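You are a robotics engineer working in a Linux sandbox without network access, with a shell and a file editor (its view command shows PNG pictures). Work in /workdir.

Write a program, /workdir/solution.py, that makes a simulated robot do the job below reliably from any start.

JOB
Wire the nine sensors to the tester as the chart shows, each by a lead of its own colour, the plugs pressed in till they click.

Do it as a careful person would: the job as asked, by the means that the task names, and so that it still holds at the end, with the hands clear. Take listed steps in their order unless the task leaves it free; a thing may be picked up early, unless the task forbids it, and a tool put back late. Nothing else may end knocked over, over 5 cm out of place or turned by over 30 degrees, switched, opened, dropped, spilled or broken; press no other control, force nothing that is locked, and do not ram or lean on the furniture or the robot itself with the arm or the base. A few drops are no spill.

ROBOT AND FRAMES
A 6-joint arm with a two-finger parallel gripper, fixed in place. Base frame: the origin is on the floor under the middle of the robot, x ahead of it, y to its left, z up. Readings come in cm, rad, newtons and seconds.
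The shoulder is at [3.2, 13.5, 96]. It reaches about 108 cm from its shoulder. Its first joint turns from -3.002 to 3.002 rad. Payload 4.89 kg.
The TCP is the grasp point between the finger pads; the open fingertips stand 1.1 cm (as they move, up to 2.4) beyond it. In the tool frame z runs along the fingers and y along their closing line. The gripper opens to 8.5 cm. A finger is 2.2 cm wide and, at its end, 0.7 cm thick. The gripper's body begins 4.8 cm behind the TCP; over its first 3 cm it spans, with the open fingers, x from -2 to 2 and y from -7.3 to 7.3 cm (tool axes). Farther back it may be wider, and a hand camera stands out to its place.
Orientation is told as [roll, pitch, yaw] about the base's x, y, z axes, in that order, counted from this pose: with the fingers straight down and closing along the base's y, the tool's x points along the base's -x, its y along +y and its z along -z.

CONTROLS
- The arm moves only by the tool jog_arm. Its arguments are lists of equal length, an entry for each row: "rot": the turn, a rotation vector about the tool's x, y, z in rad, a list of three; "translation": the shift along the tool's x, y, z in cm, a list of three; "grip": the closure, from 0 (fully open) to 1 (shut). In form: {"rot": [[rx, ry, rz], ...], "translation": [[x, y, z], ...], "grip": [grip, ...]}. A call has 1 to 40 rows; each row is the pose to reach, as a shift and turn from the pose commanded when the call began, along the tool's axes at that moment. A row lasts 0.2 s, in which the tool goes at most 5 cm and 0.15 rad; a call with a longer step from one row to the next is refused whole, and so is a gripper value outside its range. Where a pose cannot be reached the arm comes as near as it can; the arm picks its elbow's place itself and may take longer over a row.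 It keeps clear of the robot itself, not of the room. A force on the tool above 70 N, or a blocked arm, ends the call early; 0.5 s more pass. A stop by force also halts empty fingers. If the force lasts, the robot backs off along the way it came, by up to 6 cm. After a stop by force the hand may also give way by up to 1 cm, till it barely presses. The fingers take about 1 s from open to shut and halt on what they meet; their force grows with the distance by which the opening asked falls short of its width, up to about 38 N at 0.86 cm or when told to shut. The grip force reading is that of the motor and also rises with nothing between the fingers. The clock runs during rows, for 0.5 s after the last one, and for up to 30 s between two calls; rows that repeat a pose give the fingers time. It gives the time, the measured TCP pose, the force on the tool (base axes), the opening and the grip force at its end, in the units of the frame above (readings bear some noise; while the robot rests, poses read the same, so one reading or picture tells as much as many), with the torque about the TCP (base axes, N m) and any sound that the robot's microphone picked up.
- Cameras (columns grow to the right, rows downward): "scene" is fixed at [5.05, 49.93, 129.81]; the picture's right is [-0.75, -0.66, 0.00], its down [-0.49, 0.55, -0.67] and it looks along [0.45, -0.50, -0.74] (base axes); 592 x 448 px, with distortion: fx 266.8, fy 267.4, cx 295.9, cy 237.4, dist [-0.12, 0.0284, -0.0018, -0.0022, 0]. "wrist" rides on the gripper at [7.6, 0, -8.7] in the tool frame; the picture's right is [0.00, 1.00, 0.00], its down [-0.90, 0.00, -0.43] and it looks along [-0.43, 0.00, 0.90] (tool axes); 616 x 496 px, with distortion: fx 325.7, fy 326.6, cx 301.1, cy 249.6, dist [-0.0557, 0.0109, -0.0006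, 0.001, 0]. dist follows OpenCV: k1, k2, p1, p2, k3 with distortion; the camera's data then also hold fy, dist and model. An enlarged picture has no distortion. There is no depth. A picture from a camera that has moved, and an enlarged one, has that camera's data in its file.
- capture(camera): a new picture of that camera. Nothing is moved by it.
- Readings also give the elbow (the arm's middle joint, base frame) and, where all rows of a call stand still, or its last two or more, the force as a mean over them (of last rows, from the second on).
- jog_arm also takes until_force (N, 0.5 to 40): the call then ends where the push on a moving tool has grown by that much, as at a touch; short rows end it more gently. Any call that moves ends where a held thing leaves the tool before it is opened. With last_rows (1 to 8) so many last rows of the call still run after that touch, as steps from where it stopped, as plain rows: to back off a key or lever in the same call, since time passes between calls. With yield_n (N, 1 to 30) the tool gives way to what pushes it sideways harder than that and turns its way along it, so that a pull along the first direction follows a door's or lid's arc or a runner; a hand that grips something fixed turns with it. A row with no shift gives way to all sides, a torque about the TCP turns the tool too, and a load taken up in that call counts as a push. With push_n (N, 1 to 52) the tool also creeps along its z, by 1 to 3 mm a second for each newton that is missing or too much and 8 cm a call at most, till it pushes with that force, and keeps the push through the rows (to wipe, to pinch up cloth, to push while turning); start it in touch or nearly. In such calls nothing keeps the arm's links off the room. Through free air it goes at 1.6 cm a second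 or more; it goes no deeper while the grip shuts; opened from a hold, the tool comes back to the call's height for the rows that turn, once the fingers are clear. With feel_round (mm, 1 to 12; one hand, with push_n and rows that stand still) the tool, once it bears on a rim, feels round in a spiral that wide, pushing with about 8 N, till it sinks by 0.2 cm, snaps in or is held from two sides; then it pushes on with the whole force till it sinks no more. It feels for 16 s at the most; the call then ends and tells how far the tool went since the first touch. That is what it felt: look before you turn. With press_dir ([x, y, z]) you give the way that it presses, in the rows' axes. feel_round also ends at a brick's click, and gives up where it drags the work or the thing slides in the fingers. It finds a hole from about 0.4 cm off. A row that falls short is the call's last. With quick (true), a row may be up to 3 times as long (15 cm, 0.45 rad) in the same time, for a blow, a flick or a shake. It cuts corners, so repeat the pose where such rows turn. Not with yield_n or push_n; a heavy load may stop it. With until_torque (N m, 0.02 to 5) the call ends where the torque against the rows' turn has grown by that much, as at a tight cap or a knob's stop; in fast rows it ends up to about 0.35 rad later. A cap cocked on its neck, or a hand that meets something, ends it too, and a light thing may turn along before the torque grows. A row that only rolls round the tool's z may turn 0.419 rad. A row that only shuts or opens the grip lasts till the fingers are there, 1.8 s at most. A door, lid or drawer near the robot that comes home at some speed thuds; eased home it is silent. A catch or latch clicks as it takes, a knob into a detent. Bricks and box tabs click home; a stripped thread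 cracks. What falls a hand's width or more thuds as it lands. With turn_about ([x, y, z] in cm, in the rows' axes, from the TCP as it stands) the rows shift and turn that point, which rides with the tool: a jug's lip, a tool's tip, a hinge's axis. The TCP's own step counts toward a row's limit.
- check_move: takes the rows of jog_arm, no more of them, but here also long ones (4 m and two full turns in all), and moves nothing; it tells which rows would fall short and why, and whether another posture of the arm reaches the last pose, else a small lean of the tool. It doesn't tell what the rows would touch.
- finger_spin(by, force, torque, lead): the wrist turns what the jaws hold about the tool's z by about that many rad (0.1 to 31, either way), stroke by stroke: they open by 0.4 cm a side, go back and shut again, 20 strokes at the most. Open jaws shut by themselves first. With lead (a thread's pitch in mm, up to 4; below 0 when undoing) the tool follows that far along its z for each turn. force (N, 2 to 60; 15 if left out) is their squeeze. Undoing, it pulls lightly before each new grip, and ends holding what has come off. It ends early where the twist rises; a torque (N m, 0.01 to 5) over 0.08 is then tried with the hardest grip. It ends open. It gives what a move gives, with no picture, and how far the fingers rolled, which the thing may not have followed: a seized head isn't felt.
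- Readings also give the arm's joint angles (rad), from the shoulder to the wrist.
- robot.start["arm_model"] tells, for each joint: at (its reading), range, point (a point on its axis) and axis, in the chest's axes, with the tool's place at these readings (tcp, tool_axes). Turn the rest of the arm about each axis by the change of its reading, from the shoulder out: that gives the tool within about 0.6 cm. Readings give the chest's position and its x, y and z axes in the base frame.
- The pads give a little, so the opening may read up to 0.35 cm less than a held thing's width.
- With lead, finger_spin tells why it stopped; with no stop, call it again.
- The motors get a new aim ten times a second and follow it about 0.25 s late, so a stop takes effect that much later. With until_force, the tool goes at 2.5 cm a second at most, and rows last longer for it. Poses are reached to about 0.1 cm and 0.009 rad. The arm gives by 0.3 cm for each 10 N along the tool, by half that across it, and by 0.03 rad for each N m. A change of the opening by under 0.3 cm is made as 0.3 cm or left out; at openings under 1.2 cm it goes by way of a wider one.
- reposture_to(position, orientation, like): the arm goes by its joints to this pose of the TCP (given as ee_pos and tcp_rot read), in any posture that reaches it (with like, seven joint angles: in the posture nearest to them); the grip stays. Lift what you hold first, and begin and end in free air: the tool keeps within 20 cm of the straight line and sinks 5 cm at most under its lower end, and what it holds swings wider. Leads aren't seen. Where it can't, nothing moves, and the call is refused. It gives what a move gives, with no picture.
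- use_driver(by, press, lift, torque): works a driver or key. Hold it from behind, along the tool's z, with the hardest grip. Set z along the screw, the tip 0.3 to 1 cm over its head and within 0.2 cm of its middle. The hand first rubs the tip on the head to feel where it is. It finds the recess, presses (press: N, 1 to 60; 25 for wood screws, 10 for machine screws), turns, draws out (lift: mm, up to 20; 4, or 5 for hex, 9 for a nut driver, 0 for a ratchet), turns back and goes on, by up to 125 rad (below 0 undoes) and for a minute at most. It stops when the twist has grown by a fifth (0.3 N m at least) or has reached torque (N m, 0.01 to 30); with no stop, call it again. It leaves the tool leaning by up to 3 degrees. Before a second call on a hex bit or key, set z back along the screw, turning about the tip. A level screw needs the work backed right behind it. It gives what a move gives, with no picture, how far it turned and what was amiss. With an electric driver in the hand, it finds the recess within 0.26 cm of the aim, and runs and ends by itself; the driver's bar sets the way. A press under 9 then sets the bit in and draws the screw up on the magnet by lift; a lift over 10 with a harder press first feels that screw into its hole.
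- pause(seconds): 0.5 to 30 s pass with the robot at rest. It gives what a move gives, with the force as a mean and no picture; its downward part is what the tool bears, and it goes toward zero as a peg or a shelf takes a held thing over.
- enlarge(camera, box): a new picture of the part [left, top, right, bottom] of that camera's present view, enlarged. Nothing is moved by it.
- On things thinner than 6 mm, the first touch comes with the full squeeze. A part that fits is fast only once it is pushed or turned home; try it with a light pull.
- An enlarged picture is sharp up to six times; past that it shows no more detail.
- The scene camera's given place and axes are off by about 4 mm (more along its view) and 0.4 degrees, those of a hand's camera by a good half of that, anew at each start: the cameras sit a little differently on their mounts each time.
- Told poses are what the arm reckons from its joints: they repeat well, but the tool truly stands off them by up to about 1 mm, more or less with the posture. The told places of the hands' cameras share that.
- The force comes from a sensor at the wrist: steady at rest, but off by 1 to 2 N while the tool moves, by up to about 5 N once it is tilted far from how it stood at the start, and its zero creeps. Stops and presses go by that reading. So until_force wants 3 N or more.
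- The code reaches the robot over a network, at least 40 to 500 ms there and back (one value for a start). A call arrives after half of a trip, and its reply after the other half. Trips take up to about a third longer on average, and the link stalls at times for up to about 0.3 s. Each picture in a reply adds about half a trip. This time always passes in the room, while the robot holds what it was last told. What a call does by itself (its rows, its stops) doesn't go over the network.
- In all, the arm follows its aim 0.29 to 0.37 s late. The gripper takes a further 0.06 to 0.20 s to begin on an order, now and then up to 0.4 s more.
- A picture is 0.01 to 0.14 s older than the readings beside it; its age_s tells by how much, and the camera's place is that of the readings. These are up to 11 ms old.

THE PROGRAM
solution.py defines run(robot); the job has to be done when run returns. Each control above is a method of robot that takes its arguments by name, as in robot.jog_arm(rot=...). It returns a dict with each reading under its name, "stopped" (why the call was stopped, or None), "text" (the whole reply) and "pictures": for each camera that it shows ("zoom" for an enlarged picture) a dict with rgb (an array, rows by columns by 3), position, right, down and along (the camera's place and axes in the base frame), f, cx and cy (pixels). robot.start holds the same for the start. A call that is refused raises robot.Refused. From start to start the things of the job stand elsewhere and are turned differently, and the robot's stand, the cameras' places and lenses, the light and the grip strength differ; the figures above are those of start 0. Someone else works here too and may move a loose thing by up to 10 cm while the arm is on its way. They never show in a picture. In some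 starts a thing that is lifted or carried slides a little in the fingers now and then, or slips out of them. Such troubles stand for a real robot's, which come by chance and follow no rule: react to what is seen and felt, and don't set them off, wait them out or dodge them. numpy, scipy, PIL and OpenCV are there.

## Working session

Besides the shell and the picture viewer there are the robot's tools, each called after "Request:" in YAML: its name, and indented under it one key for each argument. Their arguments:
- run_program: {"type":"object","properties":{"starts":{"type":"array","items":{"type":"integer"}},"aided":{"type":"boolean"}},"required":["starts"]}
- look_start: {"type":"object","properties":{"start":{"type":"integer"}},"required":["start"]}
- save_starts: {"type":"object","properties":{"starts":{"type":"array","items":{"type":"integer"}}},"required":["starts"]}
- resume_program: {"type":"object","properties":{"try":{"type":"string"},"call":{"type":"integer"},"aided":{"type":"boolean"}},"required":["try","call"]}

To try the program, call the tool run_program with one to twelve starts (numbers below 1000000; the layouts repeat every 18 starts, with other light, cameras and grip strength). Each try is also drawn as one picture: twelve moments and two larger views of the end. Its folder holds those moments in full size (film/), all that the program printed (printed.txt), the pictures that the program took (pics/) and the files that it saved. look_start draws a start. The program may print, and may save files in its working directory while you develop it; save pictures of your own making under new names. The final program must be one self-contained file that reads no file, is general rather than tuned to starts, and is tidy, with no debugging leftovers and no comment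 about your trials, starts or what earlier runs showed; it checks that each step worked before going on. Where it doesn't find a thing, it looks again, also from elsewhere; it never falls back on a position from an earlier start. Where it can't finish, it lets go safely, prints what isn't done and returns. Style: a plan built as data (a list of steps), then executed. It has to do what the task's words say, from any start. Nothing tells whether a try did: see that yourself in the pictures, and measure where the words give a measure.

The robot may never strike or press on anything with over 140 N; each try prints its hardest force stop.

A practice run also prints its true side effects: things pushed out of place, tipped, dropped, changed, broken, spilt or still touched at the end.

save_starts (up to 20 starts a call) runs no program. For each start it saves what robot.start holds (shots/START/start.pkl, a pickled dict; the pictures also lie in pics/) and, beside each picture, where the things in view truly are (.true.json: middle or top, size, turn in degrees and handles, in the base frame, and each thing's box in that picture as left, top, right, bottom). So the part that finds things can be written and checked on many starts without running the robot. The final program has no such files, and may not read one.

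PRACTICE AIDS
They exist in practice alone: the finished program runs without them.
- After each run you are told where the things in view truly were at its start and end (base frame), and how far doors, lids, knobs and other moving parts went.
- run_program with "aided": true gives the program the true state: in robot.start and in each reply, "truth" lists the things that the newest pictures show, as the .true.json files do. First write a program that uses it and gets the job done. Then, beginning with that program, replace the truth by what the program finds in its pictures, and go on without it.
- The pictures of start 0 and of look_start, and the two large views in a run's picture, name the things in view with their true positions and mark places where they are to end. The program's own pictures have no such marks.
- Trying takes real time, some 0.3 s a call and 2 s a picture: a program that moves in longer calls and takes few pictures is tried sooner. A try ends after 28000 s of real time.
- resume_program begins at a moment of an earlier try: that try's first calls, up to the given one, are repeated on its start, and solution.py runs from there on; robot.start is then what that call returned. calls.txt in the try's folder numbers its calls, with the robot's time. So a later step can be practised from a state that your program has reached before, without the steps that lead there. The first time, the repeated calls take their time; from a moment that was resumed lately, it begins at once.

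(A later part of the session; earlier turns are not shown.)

```bash
cd /workdir && cat src/i_job.py
```

```text
# ---------------------------------------------------------------- the job

ZONES = ((13, 31), (-9, 32), (-12, 0), (-9, -32), (13, -31))     # parts of the bench, behind and left of the sensors
RACK_ZONES = ((4, 11), (4, -11))
ATTEMPTS = 12
PROUD = 0.17      # a plug that stands this far above its seat is not home


@dataclass
class Wire:
    """A line of the chart, with the lead that was taken for it."""
    sensor: int
    socket: int
    lead: Lead | None = None
    lanes: list = field(default_factory=list)         # the ways from the sensor to where the free plug has been laid
    strangers: list = field(default_factory=list)     # the other leads' plugs that lay on the bench the last time
    reach: float = 21.0                               # how far from the sensor the free plug came to lie
    misses: int = 0                                   # attempts at it since then

    @property
    def lane(self):
        return self.lanes[-1]

    @property
    def colour(self):
        return ROW_COLOURS["sensor"][self.sensor]

    @property
    def ends(self):
        return [("sensor", self.sensor), ("tester", self.socket)]

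    def __str__(self):
        return f"{ROW_LABELS['sensor'][self.sensor]}-{ROW_LABELS['tester'][self.socket]}"


class Job:
    def __init__(self, robot):
        self.arm = Arm(robot)
        self.bench = None
        self.held = None          # the plug between the fingers, in the tool's frame
        self.disturbed = []       # where leads were taken up or laid down since the map was last brought up to date
        self.eye_offsets = []     # where the camera saw sockets, from where they were expected
        self.proud = {}           # for the sockets whose plugs were seen not to be home, by how much
        self.checked = False      # whether nothing was touched since the plugs were last looked at

    # Moving

    def go(self, *goals, **options):
        arrived = self.arm.move(*goals, **options)
        self.check_grip()
        if not arrived:
            say("  STOP", self.arm.force, self.arm.reading["stopped"] and self.arm.reading["stopped"][:60], self.arm.pose[0], np.degrees(self.arm.reading["tcp_rot"]).round())
            raise Trouble("something is in the way")

    def feel(self, *goals):
        """Go slowly, and give up if the hand or its lead catches on something."""
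        self.go(*goals, until_force=7)

    def travel(self, goal):
        way = self.bench.route(self.arm.aim, goal, max(self.arm.opening, self.arm.width))
        (self.feel if self.held else self.go)(*way)

    def check_grip(self):
        if self.held and self.arm.width < 1.1:
            self.held = None
            self.disturbed.append(self.arm.pose[0])
            raise Trouble("the plug slipped out of the fingers")

    def work_free(self, start, last_resorts=()):
        """Raise the hand from about a pose, giving slack and trying another way whenever a cable hooks it."""
        arm = self.arm
        ways = list(ways_out(self.bench, start, arm.width))
        for low, limit in [(way, 5) for way in ways] + [(ways[0], limit) for limit in last_resorts]:
            slack = [raised(arm.aim, min(0.0, low[0][2] - arm.aim[0][2]))] * bool(arm.reading["stopped"])
            arm.move(*slack, low, until_force=limit + 1)
            if not arm.reading["stopped"]:
                arm.move(self.bench.within_reach(raised(low, 13)), until_force=limit)
            if not arm.reading["stopped"]:
                return
            say("  RETREAT stop", arm.pose[0], arm.force)
        raise Trouble("the hand is caught")

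    def withdraw(self):
        """Open the fingers and take the hand away."""
        arm = self.arm
        self.held = None
        arm.set_opening(np.clip(arm.width + 0.8, GRASP_OPENING, WIDE_OPENING))
        if arm.aim[0][2] < BENCH_Z + 26:
            self.work_free(arm.aim, (12, 30))

    def let_go(self):
        """Lower what the hand holds till it rests on something, and take the hand away."""
        if self.held:
            self.disturbed.append(self.arm.aim[0])
            self.arm.move(raised(self.arm.aim, BENCH_Z + 2 - self.arm.aim[0][2]), until_force=6)
        self.withdraw()

    # Looking

    def view_of(self, target, distance, yaw, pitch=0.1):
        """A picture of a place, from the asked side or else from where the arm can go."""
        poses = [viewpoint(target, distance + more, y, p) for more in (0, 6, 12) for y in (yaw, yaw_of(target))
                 for p in (pitch, pitch - 0.2, pitch - 0.4, pitch - 0.6, pitch - 0.8)]
        pose = next((p for p in poses if self.bench.clearance(p, self.arm.opening, arches=True) > 2), None)
        if pose is None:
            raise Trouble("there is no place to look from")
        self.travel(pose)
        return self.arm.look()

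    def find_rack(self):
        """Look from above, first where the scene camera suggests, till both rows of sockets are in view."""
        arm = self.arm
        places = [70 * heading(bearing) + BENCH_Z * UP for bearing in (0, 0.4, 0.8, 0.2, -0.4, -0.8, -0.2)]
        centre = work_centre(View(arm.robot.start["pictures"]["scene"]))
        if centre is not None:
            places = [turn(swing * UP) @ centre for swing in (0, 0.15, -0.15)] + places
        for place in places:
            place = min(np.linalg.norm(place[:2]), 78) * heading(yaw_of(place)) + (BENCH_Z + 7) * UP
            arm.move(viewpoint(place, 42, yaw_of(place), 0))
            view = arm.look()
            rows = find_rows(view)
            if len(rows) == 2 and np.linalg.norm(rows["sensor"].local(rows["tester"].middle)[:2] - [10.5, 0]) < 5:
                return view, rows
        raise Trouble("the sensors and the tester were not found")

    def survey(self):
        """Measure the sockets, read the chart and map the loose leads."""
        arm = self.arm
        view, rows = self.find_rack()
        views, row = [view], rows["sensor"]
        back, left, _ = row.axes.T
        for swivel in (0, 0.25, -0.25, 0.5):
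            for target, distance, yaw, pitch in ((row.middle + 3 * back - 6 * left, 29, -1.0, 0.0),
                                                 (row.middle + 3 * back + 6 * left, 29, 1.0, 0.0),
                                                 (row.middle + 22 * back + 5 * UP, 42, 0.0, -0.6)):
                arm.move(viewpoint(target, distance + 8 * abs(swivel), row.yaw + yaw + swivel, pitch))
                views.append(arm.look())
            try:
                sheet = views[-1]
                self.bench = Bench(arm.linkage, rows, read_chart(sheet, rows["tester"]))
                views += [self.view_of(self.bench.place(*zone, 0), 44, row.yaw, 0.0) for zone in ZONES]
                rows, arm.mount = adjust(views, rows)
                self.bench = Bench(arm.linkage, rows, read_chart(sheet, rows["tester"]))
            except Trouble as trouble:
                print(f"Looking again: {trouble}.")
                continue
            for view in views[:1] + views[-len(ZONES):]:
                self.bench.update(view)
            return
        raise Trouble("the sockets and the chart could not be measured")

    def look_over(self, place):
        """Bring the map up to date around a place."""
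        back, left, _ = self.bench.frame.local(place)
        target = self.bench.place(np.clip(back, -12, 13 if abs(left) > 20 else -8), left, 0)
        self.bench.update(self.view_of(target, 38, self.bench.frame.yaw))

    def measure(self, colour, place, yaw, pitch=0.4, top=2.0):
        """The loose plugs of a colour around a place and up to a height above the bench, seen from two sides."""
        target = np.array([*place[:2], BENCH_Z + top / 2])
        views = [self.view_of(target, 31, yaw + swivel, pitch) for swivel in (0.5, -0.5)]
        return plugs_in_space(views, colour, BENCH_Z + np.arange(0.7, top, 0.4), np.arange(0, min(top / 2, 1.6), 0.25),
                              lambda at: (self.bench.distance(at) > 0.4) & (np.linalg.norm(at - target, axis=-1) < 16))

    def find_lead(self, wire):
        """Choose a loose lead for a wire, searching the bench and the rack if the map has none."""
        bench = self.bench
        while self.disturbed:
            self.look_over(self.disturbed.pop())
        searches = [(zone, False) for zone in ZONES] + [(zone, True) for zone in ZONES + RACK_ZONES]
        while (lead := choose_lead(bench, wire.sensor)[1]) is None:
            if not searches:
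                raise Missing("no lead of that colour can be got at")
            zone, closely = searches.pop(0)
            place = bench.place(*zone, 0)
            if closely:
                bench.loose += self.measure(wire.colour, place, yaw_of(place), -0.4, 11)
            else:
                self.look_over(place)
        return lead

    def find_free_plug(self, wire):
        """The other plug of the lead that is in a wire's sensor, or None."""
        bench = self.bench
        anchor, socket = map(bench.socket, wire.ends)
        lanes = [wire.lane] + [heading(bench.frame.yaw + angle) for angle in (2.2, -2.2)]
        searches = [(anchor + 19 * lane, yaw_of(-lane)) for lane in lanes]
        searches.insert(0 if wire.lead.coiled else 1, (anchor, bench.frame.yaw, -0.6, 11))
        for place, *viewing in searches + [((anchor + socket) / 2, bench.frame.yaw, -0.2, 11)]:
            plugs = [plug for plug in self.measure(wire.colour, place, *viewing)
                     if np.linalg.norm(plug.tail - anchor) < CABLE and not any(map(plug.matches, wire.strangers))]
            for plug in sorted(plugs, key=lambda plug: np.linalg.norm(plug.centre - place) + 20 * bench.mapped(plug)):
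                middle = bench.place(-3, bench.frame.local((anchor + plug.centre) / 2)[1], 0)
                if joined(self.view_of(middle, 42, bench.frame.yaw), plug, seated_plug(wire.colour, anchor)):
                    return plug
                say("  UNJOINED", bench.frame.local(plug.centre))
            # Other cables may hide this one; a single new plug on the lane or by the sensor is the lead's own.
            new = [plug for plug in plugs if not bench.mapped(plug)]
            if len(new) == 1 and any(np.linalg.norm((new[0].centre - anchor - along * wire.lane)[:2]) < 6
                                     for along in (0, 20)):
                return new[0]
        return None

    def see_closely(self, plug):
        seen = plug_up_close(self.arm.look_closely(plug.centre), plug)
        if seen is None:
            raise Trouble("the plug is not where it was")
        return seen

    def inspect(self):
        """Measure how the plug sits in the fingers. Gives the picture, and whether it showed the plug."""
        arm = self.arm
        view = arm.look_closely(arm.pose[0] + arm.pose[1] @ [-0.4, 0, 2.6])
        seen = gripped_plug(view, arm.pose, self.held, np.pi / 4 * (arm.width > 1.6))
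        self.held = seen or self.held
        return view, seen is not None

    # Handling

    def close_on(self, plug):
        """Shut the fingers on a plug. Tells whether they met it."""
        self.arm.set_opening(0.0)
        self.held = plug.seen_from(self.arm.pose) if 1.15 < self.arm.width < 2.1 else None
        return self.held is not None

    def approach(self, plug, wished_lean):
        """Bring the open hand over a loose plug. Gives the plug as it is seen from there, and the grasp for it."""
        arm, bench = self.arm, self.bench
        for _ in range(3):
            grasp = choose_grasp(bench, plug, wished_lean)
            if grasp is None:
                raise Trouble("the hand cannot get at the plug")
            grasp = widened(bench, plug, grasp)
            near, arm.opening = grasp.pose(plug, 2), grasp.opening
            if np.linalg.norm(arm.aim[0] - near[0]) > 4 or np.linalg.norm(turn_between(arm.aim[1], near[1])) > 0.6:
                self.travel(bench.within_reach(raised(near, 6)))
            self.feel(near)
            seen = self.see_closely(plug)
            say("pick", np.degrees(grasp.lean), grasp.cost, np.linalg.norm(seen.tip - plug.tip), bench.frame.local(seen.centre), seen.way)
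            settled, plug = np.linalg.norm([seen.tip - plug.tip, seen.tail - plug.tail]) < 0.8, seen
            if settled:
                break
        return plug, grasp

    def draw_aside(self, plug):
        """Take a plug by its pin and lay it clear of its neighbours. Gives it as it lies there."""
        arm = self.arm
        swivel, shift = choose_pinch(self.bench, plug)
        axes = pinch_pose(plug, swivel)[1]
        self.withdraw()
        self.travel(self.bench.within_reach((plug.centre - 4 * axes[:, 0] + 5 * UP, axes)))
        plug = self.see_closely(plug)
        short, pose = pinch_pose(plug, swivel, 1.3), pinch_pose(plug, swivel)
        arm.set_opening(PIN_OPENING)
        self.feel(raised(short, 2.5), short, pose)
        snap(plug.tip, 60)
        arm.set_opening(0.0)
        say("PINCH", arm.width, shift)
        goal = pose[0] + shift, pose[1]
        self.feel(raised(pose, 2), raised(goal, 2), raised(goal, 0.2))
        snap(plug.tip, 60)
        self.withdraw()
        return replace(plug, centre=plug.centre + shift)

    def pick(self, plug, wished_lean):
        """Grasp a loose plug and lift it a little. If the fingers find no room beside it, it is drawn aside."""
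        arm = self.arm
        for attempt in range(2):
            plug, grasp = self.approach(self.draw_aside(plug) if attempt else plug, wished_lean)
            pose = grasp.pose(plug)
            arm.move(grasp.pose(plug, 1.6), pose, until_force=6)
            if np.linalg.norm(arm.pose[0] - pose[0]) < 0.6 and self.close_on(plug):
                self.feel(grasp.pose(plug, 2))
                return
            say("  MISS", arm.pose[0] - pose[0], arm.width)
        raise Trouble("the fingers did not get hold of the plug")

    def secure(self, wire, wished_lean):
        """See that the held plug sits so that it can be pressed in.

        If it does not, it is set down, and the hand swings round it with the fingers too near for it to turn."""
        arm = self.arm
        if self.inspect()[1] and self.held.fit_to_press:
            return
        plug = self.set_down(wire)
        grasp = choose_grasp(self.bench, plug, wished_lean)
        for _ in range(3 if grasp else 0):
            leans = np.linspace(arm.linkage.angles(arm.aim)[1], grasp.lean, 4)
            self.held = None
            arm.set_opening(arm.width + 0.45)
            arm.move(*(replace(grasp, lean=lean, opening=arm.opening).pose(plug) for lean in leans), until_force=7)
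            say("REGRIP", np.degrees(grasp.lean), grasp.cost, arm.reading["stopped"])
            snap(plug.tip, 60)
            if not (self.close_on(plug) and self.inspect()[1]):
                break
            plug = self.held.carried(arm.pose)
            if self.held.fit_to_press:
                self.feel(grasp.pose(plug, 2))
                return
        self.withdraw()
< truncated lines 301-317 >
...r at in (over, front)))
                return
            except Trouble:
                if self.held is None:
                    raise
                if arm.aim[0][2] < start[0][2] + 14:
                    self.work_free(start)
                else:
                    self.feel(raised(arm.aim, -8))
        raise Trouble("the lead is caught")

    def trail(self, touchdown, toward, height, yaw):
        """Set the hanging plug down and draw the lead out from there, coming down to a height."""
        def hanging(place, level):
            return hanging_pose(self.bench, self.held, place, level, yaw)

        self.go(hanging(touchdown, HANG + 5), eased=True)
        self.go(hanging(touchdown, HANG + 1), hanging(touchdown + (toward - touchdown) / 4, HANG - 4),
                hanging(toward, height), step=2, eased=True)

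    def under_cable(self):
        """Roughly where the held lead lies or hangs."""
        arm = self.arm
        return self.held.carried(arm.pose).centre + (LOOP + 1) * heading(arm.linkage.angles(arm.aim)[0])

    def set_down(self, wire):
        """Bring the held plug down where it is easy to grasp, and give it as it lies there."""
        arm, bench = self.arm, self.bench
        if wire.ends[0] in bench.seated:
            side = np.sign(wire.lane @ bench.frame.axes[:, 1])
            place = bench.socket(wire.ends[0]) + bench.frame.axes @ [-11.5, side * np.sqrt(wire.reach ** 2 - 144), 0]
            way = heading(bench.frame.yaw - side * np.radians(74))
        else:
            self.hoist(self.under_cable())
            place, way = choose_spot(bench, self.under_cable())
            self.disturbed.append(place)
            bench.marks.append((place, -5))      # the cable bends at the held end, which then no longer lies well
            self.trail(place + 22 * way, place + (LOOP + 2) * way, 14, yaw_of(way))
        plug = level_plug(wire.colour, [*place[:2], BENCH_Z + HALF_BODY[0]], -way)
        axes = tool_axes(yaw_of(way), np.clip(self.held.lean, -0.6, 0.85))
        pose = plug.centre - axes @ self.held.centre, axes
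        self.travel(raised(pose, 3))
        arm.move(raised(pose, 0.2), until_force=7)
        return plug

    def in_hole(self):
        """Whether the held plug's pin stands in a hole, as told by a small move aside."""
        arm = self.arm
        arm.move(arm.pose)
        (position, axes), force = arm.aim, arm.force
        arm.move((position + 0.4 * axes[:, 1], axes))
        resistance = (force - arm.force) @ axes[:, 1]
        say("  HOLE", resistance)
        arm.move((position, axes))
        return resistance > 4

    def push_shoulder(self, mouth):
        """Push the plug in a socket on with the fingertips behind its body, which bears more than a grip does.

        If it does not click, it ends gripped as usual."""
        arm, axes = self.arm, self.arm.aim[1]
        held, self.held = plug_in_hand(self.held.colour, self.held.lean), None
        shoulder = mouth + 2 * HALF_BODY[2] * UP - axes @ PAD_CORNER, axes
        arm.set_opening(2.0)
        arm.move(raised(shoulder, 0.8), until_force=10)
        arm.set_opening(0.3)
        for beyond in (1.3, 2.1):
            if not arm.clicked:
                arm.move(raised(shoulder, -beyond), step=0.25)
                say("  SHOULDER", arm.width, (arm.pose[0] - shoulder[0]), arm.force, arm.clicked)
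        snap(mouth, 80)
        arm.move(raised(shoulder, 0.3))
        if not arm.clicked:
            pose = mouth - 0.7 * PIN * UP - axes @ held.tip, axes
            arm.set_opening(GRASP_OPENING)
            arm.move(pose, until_force=10)
            if not self.close_on(held.carried(pose)):
                self.disturbed.append(mouth)
                raise Trouble("the plug fell out of the socket")

    def push_home(self, mouth):
        """Push the held plug down into the socket under it. Tells whether it clicked."""
        def depth():
            say("  push", 0.3, self.held.carried(arm.pose).tip - mouth, arm.force, arm.clicked)
            return (mouth - self.held.carried(arm.pose).tip)[2]

        arm = self.arm
        arm.clicked = False
        flush = arm.aim[0] + mouth - self.held.carried(arm.pose).tip, arm.aim[1]
        # The first push only feels for the hole.
        arm.move(raised(flush, 0.3), raised(flush, -PIN - 0.3), step=0.25, until_force=10)
        if (sunk := depth()) > 0 and not arm.clicked:
            arm.move(raised(flush, -sunk), raised(flush, -PIN - 1.2), step=0.25, until_force=35)
            if depth() > 0.45 and not arm.clicked and self.in_hole() and not arm.clicked:
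                self.push_shoulder(mouth)
        if self.held:
            if arm.clicked:     # the click comes a little short of the seat
                arm.move(raised(arm.pose, -1.1), step=0.3)
                say("  firm", self.held.carried(arm.pose).tip - mouth, arm.force)
            self.go(raised(arm.pose, -0.05 if arm.clicked else 2), step=1)
        return arm.clicked

    def press(self, end, yaw):
        """Bring the held plug down on a socket, press it in till it clicks, and let go."""
        def over(*places):
            poses = [upright_pose(self.held, socket + out * outward + height * UP, yaw) for out, height in places]
            return [pose for pose in poses[:-1] if bench.clearance(pose, arm.width, fingers=False) > 0.3] + poses[-1:]

        arm, bench = self.arm, self.bench
        socket, frame = bench.socket(end), turn(yaw * UP)
        # Coming in low and from outside the rows, the hand pushes other cables aside instead of down on the socket.
        outward, offset = (-bench.frame.axes[:, 0], 4) if end[0] == "sensor" else (bench.frame.axes[:, 0], 0)
        # In further attempts the pin first sweeps the socket's top clear of them.
        for attempt, miss in enumerate(((0, 0), (0, 0), (0, 0), (0.2, 0), (-0.2, 0), (0, 0.2), (0, -0.2))):
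            for height in (5, 11):
                if attempt:
                    self.feel(*over((0, height - 3.5), (offset, height)))
                if known := self.inspect()[1] or attempt == 0:
                    break
            if not (known and self.held.fit_to_press):
                raise Trouble("the plug has slid in the fingers")
            if attempt or end in self.proud:
                arm.move(*over((3.5, 3), (3.5, 0.2), (-4.5, 0.2), (0, 0.2)), until_force=5)
                self.go(*over((0, 1.2)), step=1)
            else:
                self.feel(*over((offset, 5), (offset, 1.2), (0, 1.2)))
            view, _ = self.inspect()
            pixel = eye_pixel(view, socket, end[0], self.held.colour)
            if pixel is not None:
                if attempt == 0 and covered(view, socket, self.held.colour):
                    say("  COVERED")
                    continue
                self.eye_offsets.append((view.at_height(pixel, socket[2]) - socket) @ frame)
            mouth = socket + frame @ (np.median(self.eye_offsets[-3:] or [np.zeros(3)], 0) + [*miss, 0])
            arm.move(upright_pose(self.held, mouth + 0.5 * UP, yaw), until_force=10)
            if self.push_home(mouth):
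                bench.seated[end] = yaw
                self.proud.pop(end, None)
                self.withdraw()
                return
            snap(socket)
        raise Trouble("the plug did not click")

    def grip_seated(self, end):
        """Shut the fingers on the plug in a socket. Tells whether it is still there."""
        arm, bench = self.arm, self.bench
        socket, held = bench.socket(end), plug_in_hand(ROW_COLOURS[end[0]][end[1]], 1.05)
        others = copy.copy(bench)
        others.seated = {other: yaw for other, yaw in bench.seated.items() if other != end}
        tip = socket + (self.proud.get(end, 0.0) - PIN) * UP
        pose = upright_pose(held, tip, choose_yaw(others, held, end, bench.seated[end])[1])
        behind = backed(pose, 4)
        arm.opening = GRASP_OPENING
        self.travel(bench.within_reach(raised(behind, 12)))
        self.feel(behind, pose)
        if not self.close_on(held.carried(pose)):
            del bench.seated[end]
        return self.held is not None

    def unplug(self, end):
        if not self.grip_seated(end):
            raise Trouble("the plug is no longer in its socket")
        del self.bench.seated[end]
        self.go(raised(self.arm.aim, 3), step=0.3)

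    # Steps

    def plug_sensor(self, wire, place, lane=None, yaw=None):
        """Lift the held lead off a place, lay its free plug on a lane and press the held one into the sensor."""
        bench = self.bench
        socket = bench.socket(wire.ends[0])
        if lane is None:
            _, lane, yaw = choose_lane(bench, wire.sensor, wire.lead, wire.lanes)
        wire.lanes.append(lane)
        wire.strangers, wire.misses = list(bench.loose), 0
        self.hoist(place)
        self.disturbed.append(socket + 20 * lane)
        length = min(28, -17.5 / (lane @ bench.frame.axes[:, 0]))
        slant = wrap(yaw_of(lane) - bench.frame.yaw)
        laying = bench.frame.yaw + np.sign(slant) * max(abs(slant) - 0.33, abs(yaw - bench.frame.yaw))
        self.trail(socket + length * lane, socket + 0.43 * length * lane, 15, laying)
        _, yaw = choose_yaw(bench, self.held, wire.ends[0], yaw)
        self.press(wire.ends[0], yaw)
        say("  yaw", np.degrees(yaw - bench.frame.yaw), "lane", np.degrees(wrap(yaw_of(wire.lane) - bench.frame.yaw)))

    def plug_tester(self, wire, plug):
        """Bring the free plug of the sensor's lead over the sensors and press it into the tester."""
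        arm, bench = self.arm, self.bench
        anchor, socket = map(bench.socket, wire.ends)
        if not wire.misses:
            wire.reach = np.clip(np.linalg.norm((plug.centre - anchor)[:2]) + 2, 16, 21)
        wire.misses += 1
        self.pick(plug, 50)
        self.secure(wire, 50)
        start = arm.linkage.angles(arm.aim)[0]
        homeward = yaw_of(socket - anchor) + np.copysign(np.pi, start - bench.frame.yaw)
        _, yaw = choose_yaw(bench, self.held, wire.ends[1], homeward)
        say("  yaw", np.degrees(yaw - bench.frame.yaw), "cost", _)
        halfway = np.array([*(anchor + arm.aim[0])[:2] / 2, socket[2] + 13])
        self.feel(raised(arm.aim, 2), upright_pose(self.held, halfway, (start + yaw) / 2),
                  bench.within_reach(upright_pose(self.held, socket + 13 * UP, yaw)))
        self.press(wire.ends[1], yaw)

    def lay_anew(self, wire, plug):
        """Take a lead out of its sensor to lay its free plug, which is None if it was not found, in a better place."""
        bench, end = self.bench, wire.ends[0]
        laid_badly = plug and not wire.misses and bench.frame.local(plug.centre)[0] > -8
        # Two corrections of a lane are tried, and then another lane.
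        lane = correct_lane(bench, end, wire.lane, plug) if laid_badly and len(wire.lanes) % 3 else ()
        self.unplug(end)
        say("UNPLUGGED")
        self.plug_sensor(wire, plug.centre if plug else self.under_cable(), *lane)

    def press_anew(self, end):
        """Lift a plug that is not home, which may be for a cable under it, and press it in again."""
        self.unplug(end)
        self.press(end, self.arm.linkage.angles(self.arm.aim)[0])

    def advance(self, wire):
        """Bring a wire one step on, from whatever state its lead is in."""
        bench = self.bench
        sensor, socket = wire.ends
        self.checked = False
        if sensor in bench.seated and socket in bench.seated:
            self.press_anew(sensor if sensor in self.proud else socket)
            return
        if sensor in bench.seated:
            plug = self.find_free_plug(wire)
            say_mate(bench, wire, plug)
            if plug and wire.misses < 3 and choose_grasp(bench, plug):
                self.plug_tester(wire, plug)
            else:
                self.lay_anew(wire, plug)
            return
        if socket in bench.seated:
            self.unplug(socket)
        else:
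            wire.lead = self.find_lead(wire)
            say("WIRE", wire, "curl", wire.lead.curl, wire.lead.coiled)
            self.disturbed.append(wire.lead.plug.centre)
            bench.marks.append((wire.lead.plug.centre, 3))
            bench.take(replace(wire.lead, mate=None))
            self.pick(wire.lead.plug, 60)
            bench.take(wire.lead)
            self.secure(wire, 60)
        self.plug_sensor(wire, self.under_cable())

    def is_wired(self, wire):
        return all(end in self.bench.seated and end not in self.proud for end in wire.ends)

    def connect(self, wire):
        """Wire one sensor to its socket."""
        bench = self.bench
        bench.marks.clear()
        for _ in range(ATTEMPTS):
            try:
                if self.arm.latched < len(bench.seated):
                    self.check()
                if self.is_wired(wire):
                    return
                self.advance(wire)
            except Missing:
                raise
            except Trouble as trouble:
                print(f"Another attempt at {wire}: {trouble}.")
                snap(self.arm.pose[0])
                if self.held and wire.ends[1] not in bench.seated:
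                    with contextlib.suppress(Trouble):
                        self.set_down(wire)
                self.let_go()
        raise Trouble("it did not work in several attempts")

    def check(self):
        """Measure from several sides whether each plug is home. Feel for the hidden ones, and push them.

        So are the others pushed, the highest first, while more were heard to come out than are known to have."""
        arm, bench = self.arm, self.bench
        if self.checked and arm.latched >= len(bench.seated):
            return
        views = [self.view_of(bench.place(5, left, 9), 30, bench.frame.yaw + swivel, pitch)
                 for swivel, pitch, left in itertools.product((0.7, 0, -0.7), (-0.95, -0.5), (9, -9))]
        rises = {end: rise_of(views, seated_plug(ROW_COLOURS[end[0]][end[1]], bench.socket(end)))
                 for end in bench.seated}
        say("RISES", *(f"{k[0]}{i + 1}:{r:.2f}" for (k, i), r in sorted(rises.items()) if r > 0.08))
        self.proud, self.checked = {end: rise for end, rise in rises.items() if PROUD < rise < np.inf}, True
        for end in sorted(rises, key=rises.get, reverse=True):
            if rises[end] == np.inf or arm.latched < len(bench.seated):
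                say("RESEAT", end, arm.latched, len(bench.seated))
                with contextlib.suppress(Trouble):
                    if self.grip_seated(end):
                        self.go(raised(arm.aim, -1.2), arm.aim, step=0.25)
                self.withdraw()
        if arm.latched < len(bench.seated) and not self.proud:
            print("A plug was heard to come out, but was not found.")
        arm.latched = len(bench.seated)

    def park(self):
        self.let_go()
        self.travel((self.bench.place(-18, 0, 32), tool_axes(self.bench.frame.yaw)))
```

```bash
cd /workdir && sed -n 298,320p src/i_job.py; cat src/h_choose.py; cat src/j_run.py
```

```text
                self.feel(grasp.pose(plug, 2))
                return
        self.withdraw()
        raise Trouble("the plug sits badly in the fingers")

    def hoist(self, place):
        """Lift the held lead off the place where it lies till it hangs free in front of the sensors."""
        arm, bench = self.arm, self.bench
        yaw = arm.linkage.angles(arm.aim)[0]
        back, left, _ = bench.frame.local(place)
        front = bench.place(-11, left, 0)
        # A lead that lies among the sockets has to come straight up, or its plug wedges between them.
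        routes = [(bench.place(4, np.clip(left + aside, -20, 20), 0), HANG + 20) for aside in (0, 10, -10)]
        if back < -3 or abs(left) > 23:
            routes.insert(0, (place if back > -11 and abs(left) > 23 else front, HANG + 5))
        start = raised(arm.aim, -1.3)
        for over, height in routes[:1] + routes:
            try:
                self.feel(bench.within_reach(raised(arm.aim, 5)),
                          *(hanging_pose(bench, self.held, at, height, yaw) for at in (over, front)))
                return
            except Trouble:
                if self.held is None:
# ---------------------------------------------------------------- choices

CAMERA = np.array([7.6, 0.0, -8.7])
SIGHT = unit([-0.12, 0.0, 1.0])      # the middle of the wrist picture's part that the fingers leave free
GRASP_OPENING = 2.6
WIDE_OPENING = 3.8
PIN_OPENING = 0.8                    # lets a finger pass between the pins of two plugs that touch
HANG = 26.3                          # from a held plug's centre down to the tip of the hanging one
LOOP = 6.0                           # and how far behind the upright hand it hangs
ASKEW = np.radians(75)               # the hand's yaw to the rack at a sensor: it keeps the camera out of the cables
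OUTWARD = np.radians(150)            # and with a coiled lead, whose free plug stays near the held one
REGRIP_COST = 5.0                    # of having to set a plug down and grasp it anew


@dataclass
class Grasp:
    """How the hand takes a plug. The frame's x runs along the plug, and the hand comes in along its z.

    The hand leans back over the cable, so that it is nearly upright once the plug is."""
    cost: float
    frame: np.ndarray
    lean: float
    floor: float
    opening: float = GRASP_OPENING

    def pose(self, plug, standoff=0.0):
        axes = self.frame @ turn([0, self.lean, 0])
        # The pads end short of the plug's shoulder, or they would land on the socket before it does.
        forth = np.clip(0.8 - PAD_CORNER[0] * np.cos(self.lean), 0, 0.25)
        tips = plug.centre + self.frame @ [forth, 0, 0.9 - PAD_CORNER[0] * abs(np.sin(self.lean))]
        tips[2] = max(tips[2], self.floor + np.abs(axes[2, :2]) @ [PAD_CORNER[0], self.opening / 2 + FINGER - 0.4])
        return tips - PAD_CORNER[2] * axes[:, 2] - standoff * self.frame[:, 2], axes


def raised(pose, height):
    return pose[0] + height * UP, pose[1]


def backed(pose, distance):
    return pose[0] - distance * pose[1][:, 2], pose[1]


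def viewpoint(target, distance, yaw, pitch):
    axes = tool_axes(yaw, pitch)
    return target - axes @ (CAMERA + distance * SIGHT), axes


def upright_pose(held, tip, yaw):
    """The pose that sets a held plug upright with its tip at a place; the cable leaves toward yaw."""
    axes = tool_axes(yaw, held.lean - np.pi / 2)
    return tip - axes @ held.tip, axes


def hanging_pose(bench, held, place, height, yaw):
    """The pose in which a lead, held at that height above the bench, hangs over a place."""
    middle = bench.linkage.bearing(place - LOOP * heading(yaw))
    yaw = np.clip(yaw, middle - 2.7, middle + 2.7)
    centre = np.array([*place[:2], BENCH_Z + height]) - LOOP * heading(yaw)
    return bench.within_reach((centre - tool_axes(yaw) @ held.centre, tool_axes(yaw)))


def ways_out(bench, pose, opening):
    """The poses from which a hand among cables may try to rise, the likeliest first.

    It backs off; it stands upright and turns on its fingertips, which sheds a cable from a knuckle; it steps aside."""
    tilted = [backed((pose[0], pose[1] @ turn([0, tilt, 0])), 4) for tilt in (0, 0.2, -0.2, 0.45, -0.45)]
    position, axes = next(filter(bench.linkage.reaches, tilted), pose)
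    yield position, axes
    yaw, over = bench.linkage.angles(pose)[0], pose[0] + pose[1] @ BETWEEN_PADS + 3.7 * UP
    for spin in (0, 2.2, -2.2, 0):
        turning = ((over, tool_axes(yaw + part)) for part in np.linspace(0, spin, 12))
        yield from list(itertools.takewhile(lambda p: bench.clearance(p, opening, fingers=False) > 0.5, turning))[-1:]
    for forth, aside in ((0, 0), (0, 3), (0, -3), (-3, 0), (3, 0), (0, 6), (0, -6), (-6, 0), (6, 0)):
        step = bench.within_reach((position + forth * np.cross(UP, axes[:, 1]) + aside * axes[:, 1] + UP, axes))
        if bench.clearance(step, opening, fingers=False) > 0.5:
            yield step


def possible_grasps(bench, plug, wished_lean):
    """Grasps of a plug that lies, leans or dangles, whatever is around it."""
    dip = np.arcsin(-plug.way[2]) * (plug.way[2] < -0.35)
    rise = np.degrees(np.arcsin(max(plug.way[2], 0)))
    floor = 0.22 + (plug.centre[2] - HALF_BODY[0] if not dip and plug.centre[2] > BENCH_Z + 2.5 else BENCH_Z)
    beside = [unit((bench.socket(end) - plug.centre) * [1, 1, 0]) for end in bench.seated
              if np.linalg.norm(bench.socket(end) - plug.centre) < 7 and ROW_COLOURS[end[0]][end[1]] == plug.colour]
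    rolls, skews = (range(-180, 180, 10), (0,)) if dip else (range(-18, 19, 6), range(-16, 17, 8))
    for roll, skew in itertools.product(rolls, skews):
        frame = tool_axes(yaw_of(-plug.way) + np.radians(skew), -dip) @ turn([np.radians(roll), 0, 0])
        if dip:
            # Square to the plug's faces, from above, and beside the loop that it dangles from.
            along, across = frame[:, 1] @ plug.axes[:, :2]
            cost = 2 * abs(along * across) + 1 + frame[2, 2] + sum(2 * abs(frame[:, 2] @ way) for way in beside)
        else:
            cost = 0.25 * abs(roll) + 0.08 * abs(skew)
        for lean in (60, 55, 50, 45, 30, 15, 0, -15, -30, -45):
            short = wished_lean + (5 if dip else rise) - lean
            firm = lean >= max(45, 40 + rise) and (dip or abs(roll) <= 6)
            more = max(0.14 * short, -0.06 * short) if firm else REGRIP_COST + 0.02 * abs(lean - 15)
            yield Grasp(cost + more, frame, np.radians(lean), floor)


def grasp_risk(bench, plug, grasp):
    """What it costs that a grasp comes near other things; infinite if it cannot be made."""
    pose, near = grasp.pose(plug), grasp.pose(plug, 2)
    if pose[1][2, 2] > -0.4 or not bench.linkage.reaches(near):
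        return np.inf
    spheres = np.vstack(hand_spheres(grasp.opening))
    points, radii = pose[0] + spheres[:, :3] @ pose[1].T, spheres[:, 3]
    if min(bench.distance(points) - radii) < 0.1:
        return np.inf
    gap = min(bench.clearance(p, grasp.opening, fingers=False)
              for p in (pose, near, bench.within_reach(raised(near, 6))))
    crowd = [box_distance((points - other.centre) @ other.axes, [-HALF_BODY, HALF_BODY]) - radii
             for other in bench.loose if 1.0 < np.linalg.norm(other.centre - plug.centre) < 20]
    return 2 * max(0.0, 1.4 - gap) + np.clip(2.5 - 12 * np.min(crowd, initial=1.0), 0, 4) if gap > 0.6 else np.inf


def choose_grasp(bench, plug, wished_lean=60):
    """The best way to grasp a loose plug, or None."""
    best, least = None, np.inf
    for grasp in sorted(possible_grasps(bench, plug, wished_lean), key=lambda grasp: grasp.cost):
        if grasp.cost < least and (cost := grasp.cost + grasp_risk(bench, plug, grasp)) < least:
            best, least = grasp, cost
    return best and replace(best, cost=least)


def widened(bench, plug, grasp):
    """The grasp with the fingers opened wide, if there is room for that."""
    wide = replace(grasp, opening=WIDE_OPENING)
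    free = bench.room(bench.without(Lead(plug, None, bench.trace(plug).cable)))[bench.cells(plug.centre)] > 3.2
    return wide if free and grasp_risk(bench, plug, wide) < grasp_risk(bench, plug, grasp) + 0.3 else grasp


def pinch_pose(plug, swivel, short=0.0):
    """The pose in which the upright hand holds a lying plug by its pin, or stands that far short of it."""
    tips = plug.tip + (0.3 + short) * heading(yaw_of(plug.way))
    tips[2] = max(tips[2] - 0.25, BENCH_Z + 0.22)
    return tips + PAD_CORNER[2] * UP, tool_axes(yaw_of(plug.way) + swivel)


def choose_pinch(bench, plug):
    """(swivel, shift): which way round to take a lying plug by its pin, and the move that gives it room."""
    room, options = bench.room(bench.paint), []
    for aside in (-6, -3.5, 3.5, 6) if plug.centre[2] < BENCH_Z + 1.6 else ():
        shift = aside * unit(np.cross(UP, plug.way))
        moved = replace(plug, centre=plug.centre + shift)
        grasp = choose_grasp(bench, moved)
        for swivel in (np.pi, 0) if grasp else ():
            poses = [pinch_pose(at, swivel, short) for at in (plug, moved) for short in (0, 2)]
            if min(bench.clearance(pose, PIN_OPENING) for pose in poses) > 0.1:
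                cost = grasp.cost + 0.4 * abs(aside) - 2 * min(room[bench.cells(moved.centre)], 2.5)
                options.append((cost, swivel, shift))
    if not options:
        raise Trouble("the fingers did not get hold of the plug")
    return min(options, key=lambda option: option[0])[1:]


def choose_yaw(bench, held, end, wish):
    """(cost, yaw): the way the cable is to leave the hand while it presses a held plug into a socket.

    At a sensor the hand keeps close to the wished yaw, because the laid lead swings round with it."""
    socket, weight = bench.socket(end), 4 if end[0] == "sensor" else 1
    stubs = np.reshape([bench.socket(other) + height * UP for other in bench.seated for height in (3.8, 5.3)], (-1, 3))
    spheres = np.vstack(hand_spheres(GRASP_OPENING))
    best = np.inf, None
    for swivel in sorted(np.radians(np.arange(-330, 331, 7.5)), key=abs):
        if best[0] <= weight * abs(swivel):
            break
        pose = upright_pose(held, socket - PIN * UP, wish + swivel)
        if abs(bench.linkage.angles(pose)[0] - wish - swivel) > 1:     # the wrist would have to turn the other way
            continue
        gap = min(bench.clearance(p, GRASP_OPENING, fingers=False) for p in (pose, raised(pose, 6), backed(pose, 3)))
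        points = pose[0] + spheres[:, :3] @ pose[1].T
        near = np.min(np.linalg.norm(stubs[:, None] - points, axis=2) - spheres[:, 3], initial=9)
        cost = weight * abs(swivel) + 2 * max(0.0, 1.5 - near) + max(0.0, 2.0 - gap)
        if gap > 0.4 and cost < best[0]:
            best = cost, wish + swivel
    if best[1] is None:
        raise Trouble("there is no room for the hand at the socket")
    return best


def choose_lane(bench, sensor, lead, tried=()):
    """(cost, lane, yaw): the way from a sensor to where the lead's free plug is to lie, and the hand's yaw.

    The cable's curl should keep it off the sensors. The lane belongs on the side to which the hand will lean
    at the tester, or the cable winds round the fingers there."""
    room, socket = bench.room(bench.without(lead)), bench.frame.socket(sensor)
    goal, options = bench.chart.wiring[sensor], []
    for side in (-1, 1):
        wish = bench.frame.yaw + side * (OUTWARD if lead.coiled else ASKEW)
        cramped, yaw = choose_yaw(bench, plug_in_hand(lead.plug.colour, 1.0), ("sensor", sensor), wish)
        if lead.coiled:
            base = 2 * cramped + 0.3 * len(bench.seated)
        else:
            base = cramped + 2 * (side * lead.curl + 1) + 4 * (("tester", goal - side) in bench.seated)
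        base += 0.7 * (side * (sensor - goal) < 0)
        for slant in (27, 31, 35, 39, 43):
            way = heading(bench.frame.yaw + side * np.radians(90 + slant))
            track = room[bench.cells(socket + np.outer(np.arange(14, 29), way))]
            cost = base + np.mean(np.maximum(0, 5.0 - track) ** 2) * (not lead.coiled) + 0.07 * abs(slant - 36)
            options.append((cost + sum(2 * (way @ lane > 0.7) + (way @ lane > 0.995) for lane in tried), way, yaw))
    return min(options, key=lambda option: option[0])


def correct_lane(bench, end, lane, plug):
    """(lane, yaw) for laying a lead anew, after its free plug came to rest too near the sensors."""
    back, left, _ = (plug.centre - bench.socket(end)) @ bench.frame.axes
    angle = wrap(yaw_of(lane) - bench.frame.yaw)
    side = np.sign(angle)
    swivel = wrap(side * np.arccos(max(-1, -11 / np.hypot(back, left))) - np.arctan2(left, back))
    slant = np.clip(side * (angle + swivel), 2.0, 3.0)
    yaw = bench.seated[end] - bench.frame.yaw + swivel * (np.hypot(back, left) < 10)
    if abs(yaw) > np.pi:     # the wrist gets there the other way round
        side, yaw = -side, wrap(yaw)
    return heading(bench.frame.yaw + side * slant), bench.frame.yaw + yaw


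def choose_lead(bench, sensor):
    """(cost, lead): the best of the loose leads of a sensor's colour; the lead is None if none can be got at."""
    colour, options = ROW_COLOURS["sensor"][sensor], []
    for plug in bench.loose:
        if plug.colour == colour and (grasp := choose_grasp(bench, plug)):
            lead = bench.trace(plug)
            back, left, _ = bench.frame.local(lead.cable).T
            in_the_way = np.mean((back < -5) & (np.abs(left) < 32))
            # Another lead that lies across this one is lifted with it, and stays on if it is near the hand.
            line = np.vstack([np.linspace(plug.tip, plug.tail, 16), lead.cable])
            covered = ~np.isin(bench.paint[bench.cells(line)], (0, COLOURS.index(colour) + 1))
            crossed = bench.room(bench.without(lead))[bench.cells(lead.cable[:14])].min() < 0.9
            cost = grasp.cost + choose_lane(bench, sensor, lead)[0] + bench.bias(plug.centre)
            cost += 2 * (lead.mate is None) + 3 * min(covered.sum(), 2) + 8 * covered[:28].any() + 3 * crossed
            options.append((cost - 4 * in_the_way + 0.1 * back.mean(), lead))
    return min(options, key=lambda option: option[0], default=(30.0, None))


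def choose_spot(bench, near):
    """A free place in front of the sensors for a plug, and the way for its cable to lie from there."""
    room, options = bench.room(bench.paint), []
    for left, side in itertools.product(range(-36, 37, 3), (-1, 1)):
        place, way = bench.place(-11.5, left, 0), heading(bench.frame.yaw + side * np.radians(87))
        track = room[bench.cells(place + np.outer(np.arange(-4, 22), way))]
        cost = np.mean(np.maximum(0, 5.0 - track) ** 2) + 0.02 * np.linalg.norm(place + 16 * way - near)
        options.append((cost + 0.04 * abs(left + 8 * side) + abs(bench.bias(place)), place, way))
    return min(options, key=lambda option: option[0])[1:]


def choose_order(bench):
    """The sensors in the order that costs least.

    The tester's plugs grow as one run, so that the hand can always lean over empty sockets there."""
    sensor_of = {socket: sensor for sensor, socket in bench.chart.wiring.items()}

    def extended(run, socket):
        total, order, state = run
        state = copy.copy(state)
        cost, lead = choose_lead(state, sensor_of[socket])
        if lead:
            state.take(lead)
        state.seated = state.seated | {("sensor", sensor_of[socket]): 0.0, ("tester", socket): 0.0}
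        return total + cost - len(order) * (lead is None), order + [sensor_of[socket]], state

    runs = [(0.0, [], bench)] * 10
    for size in range(1, 10):
        runs = [min(extended(runs[first + 1], first), extended(runs[first], first + size - 1), key=lambda run: run[0])
                for first in range(10 - size)]
    return runs[0][1]




def run(robot):
    job = Job(robot)
    try:
        job.survey()
    except Trouble as trouble:
        print(f"Nothing is wired: {trouble}.")
        return

    wires = [Wire(sensor, job.bench.chart.wiring[sensor]) for sensor in choose_order(job.bench)]
    wiring = [(f"Wiring {wire}", job.connect, wire) for wire in wires]
    # The later rounds only make good what failed or what the check found loose.
    plan = [*wiring, ("Checking the plugs", job.check)] * 3 + [("Parking", job.park)]
    for name, action, *arguments in plan:
        try:
            action(*arguments)
        except Trouble as trouble:
            print(f"{name}: {trouble}.")

    undone = [str(wire) for wire in wires if not job.is_wired(wire)]
    print(f"Not wired: {', '.join(undone)}." if undone else "All nine sensors are wired.")
```

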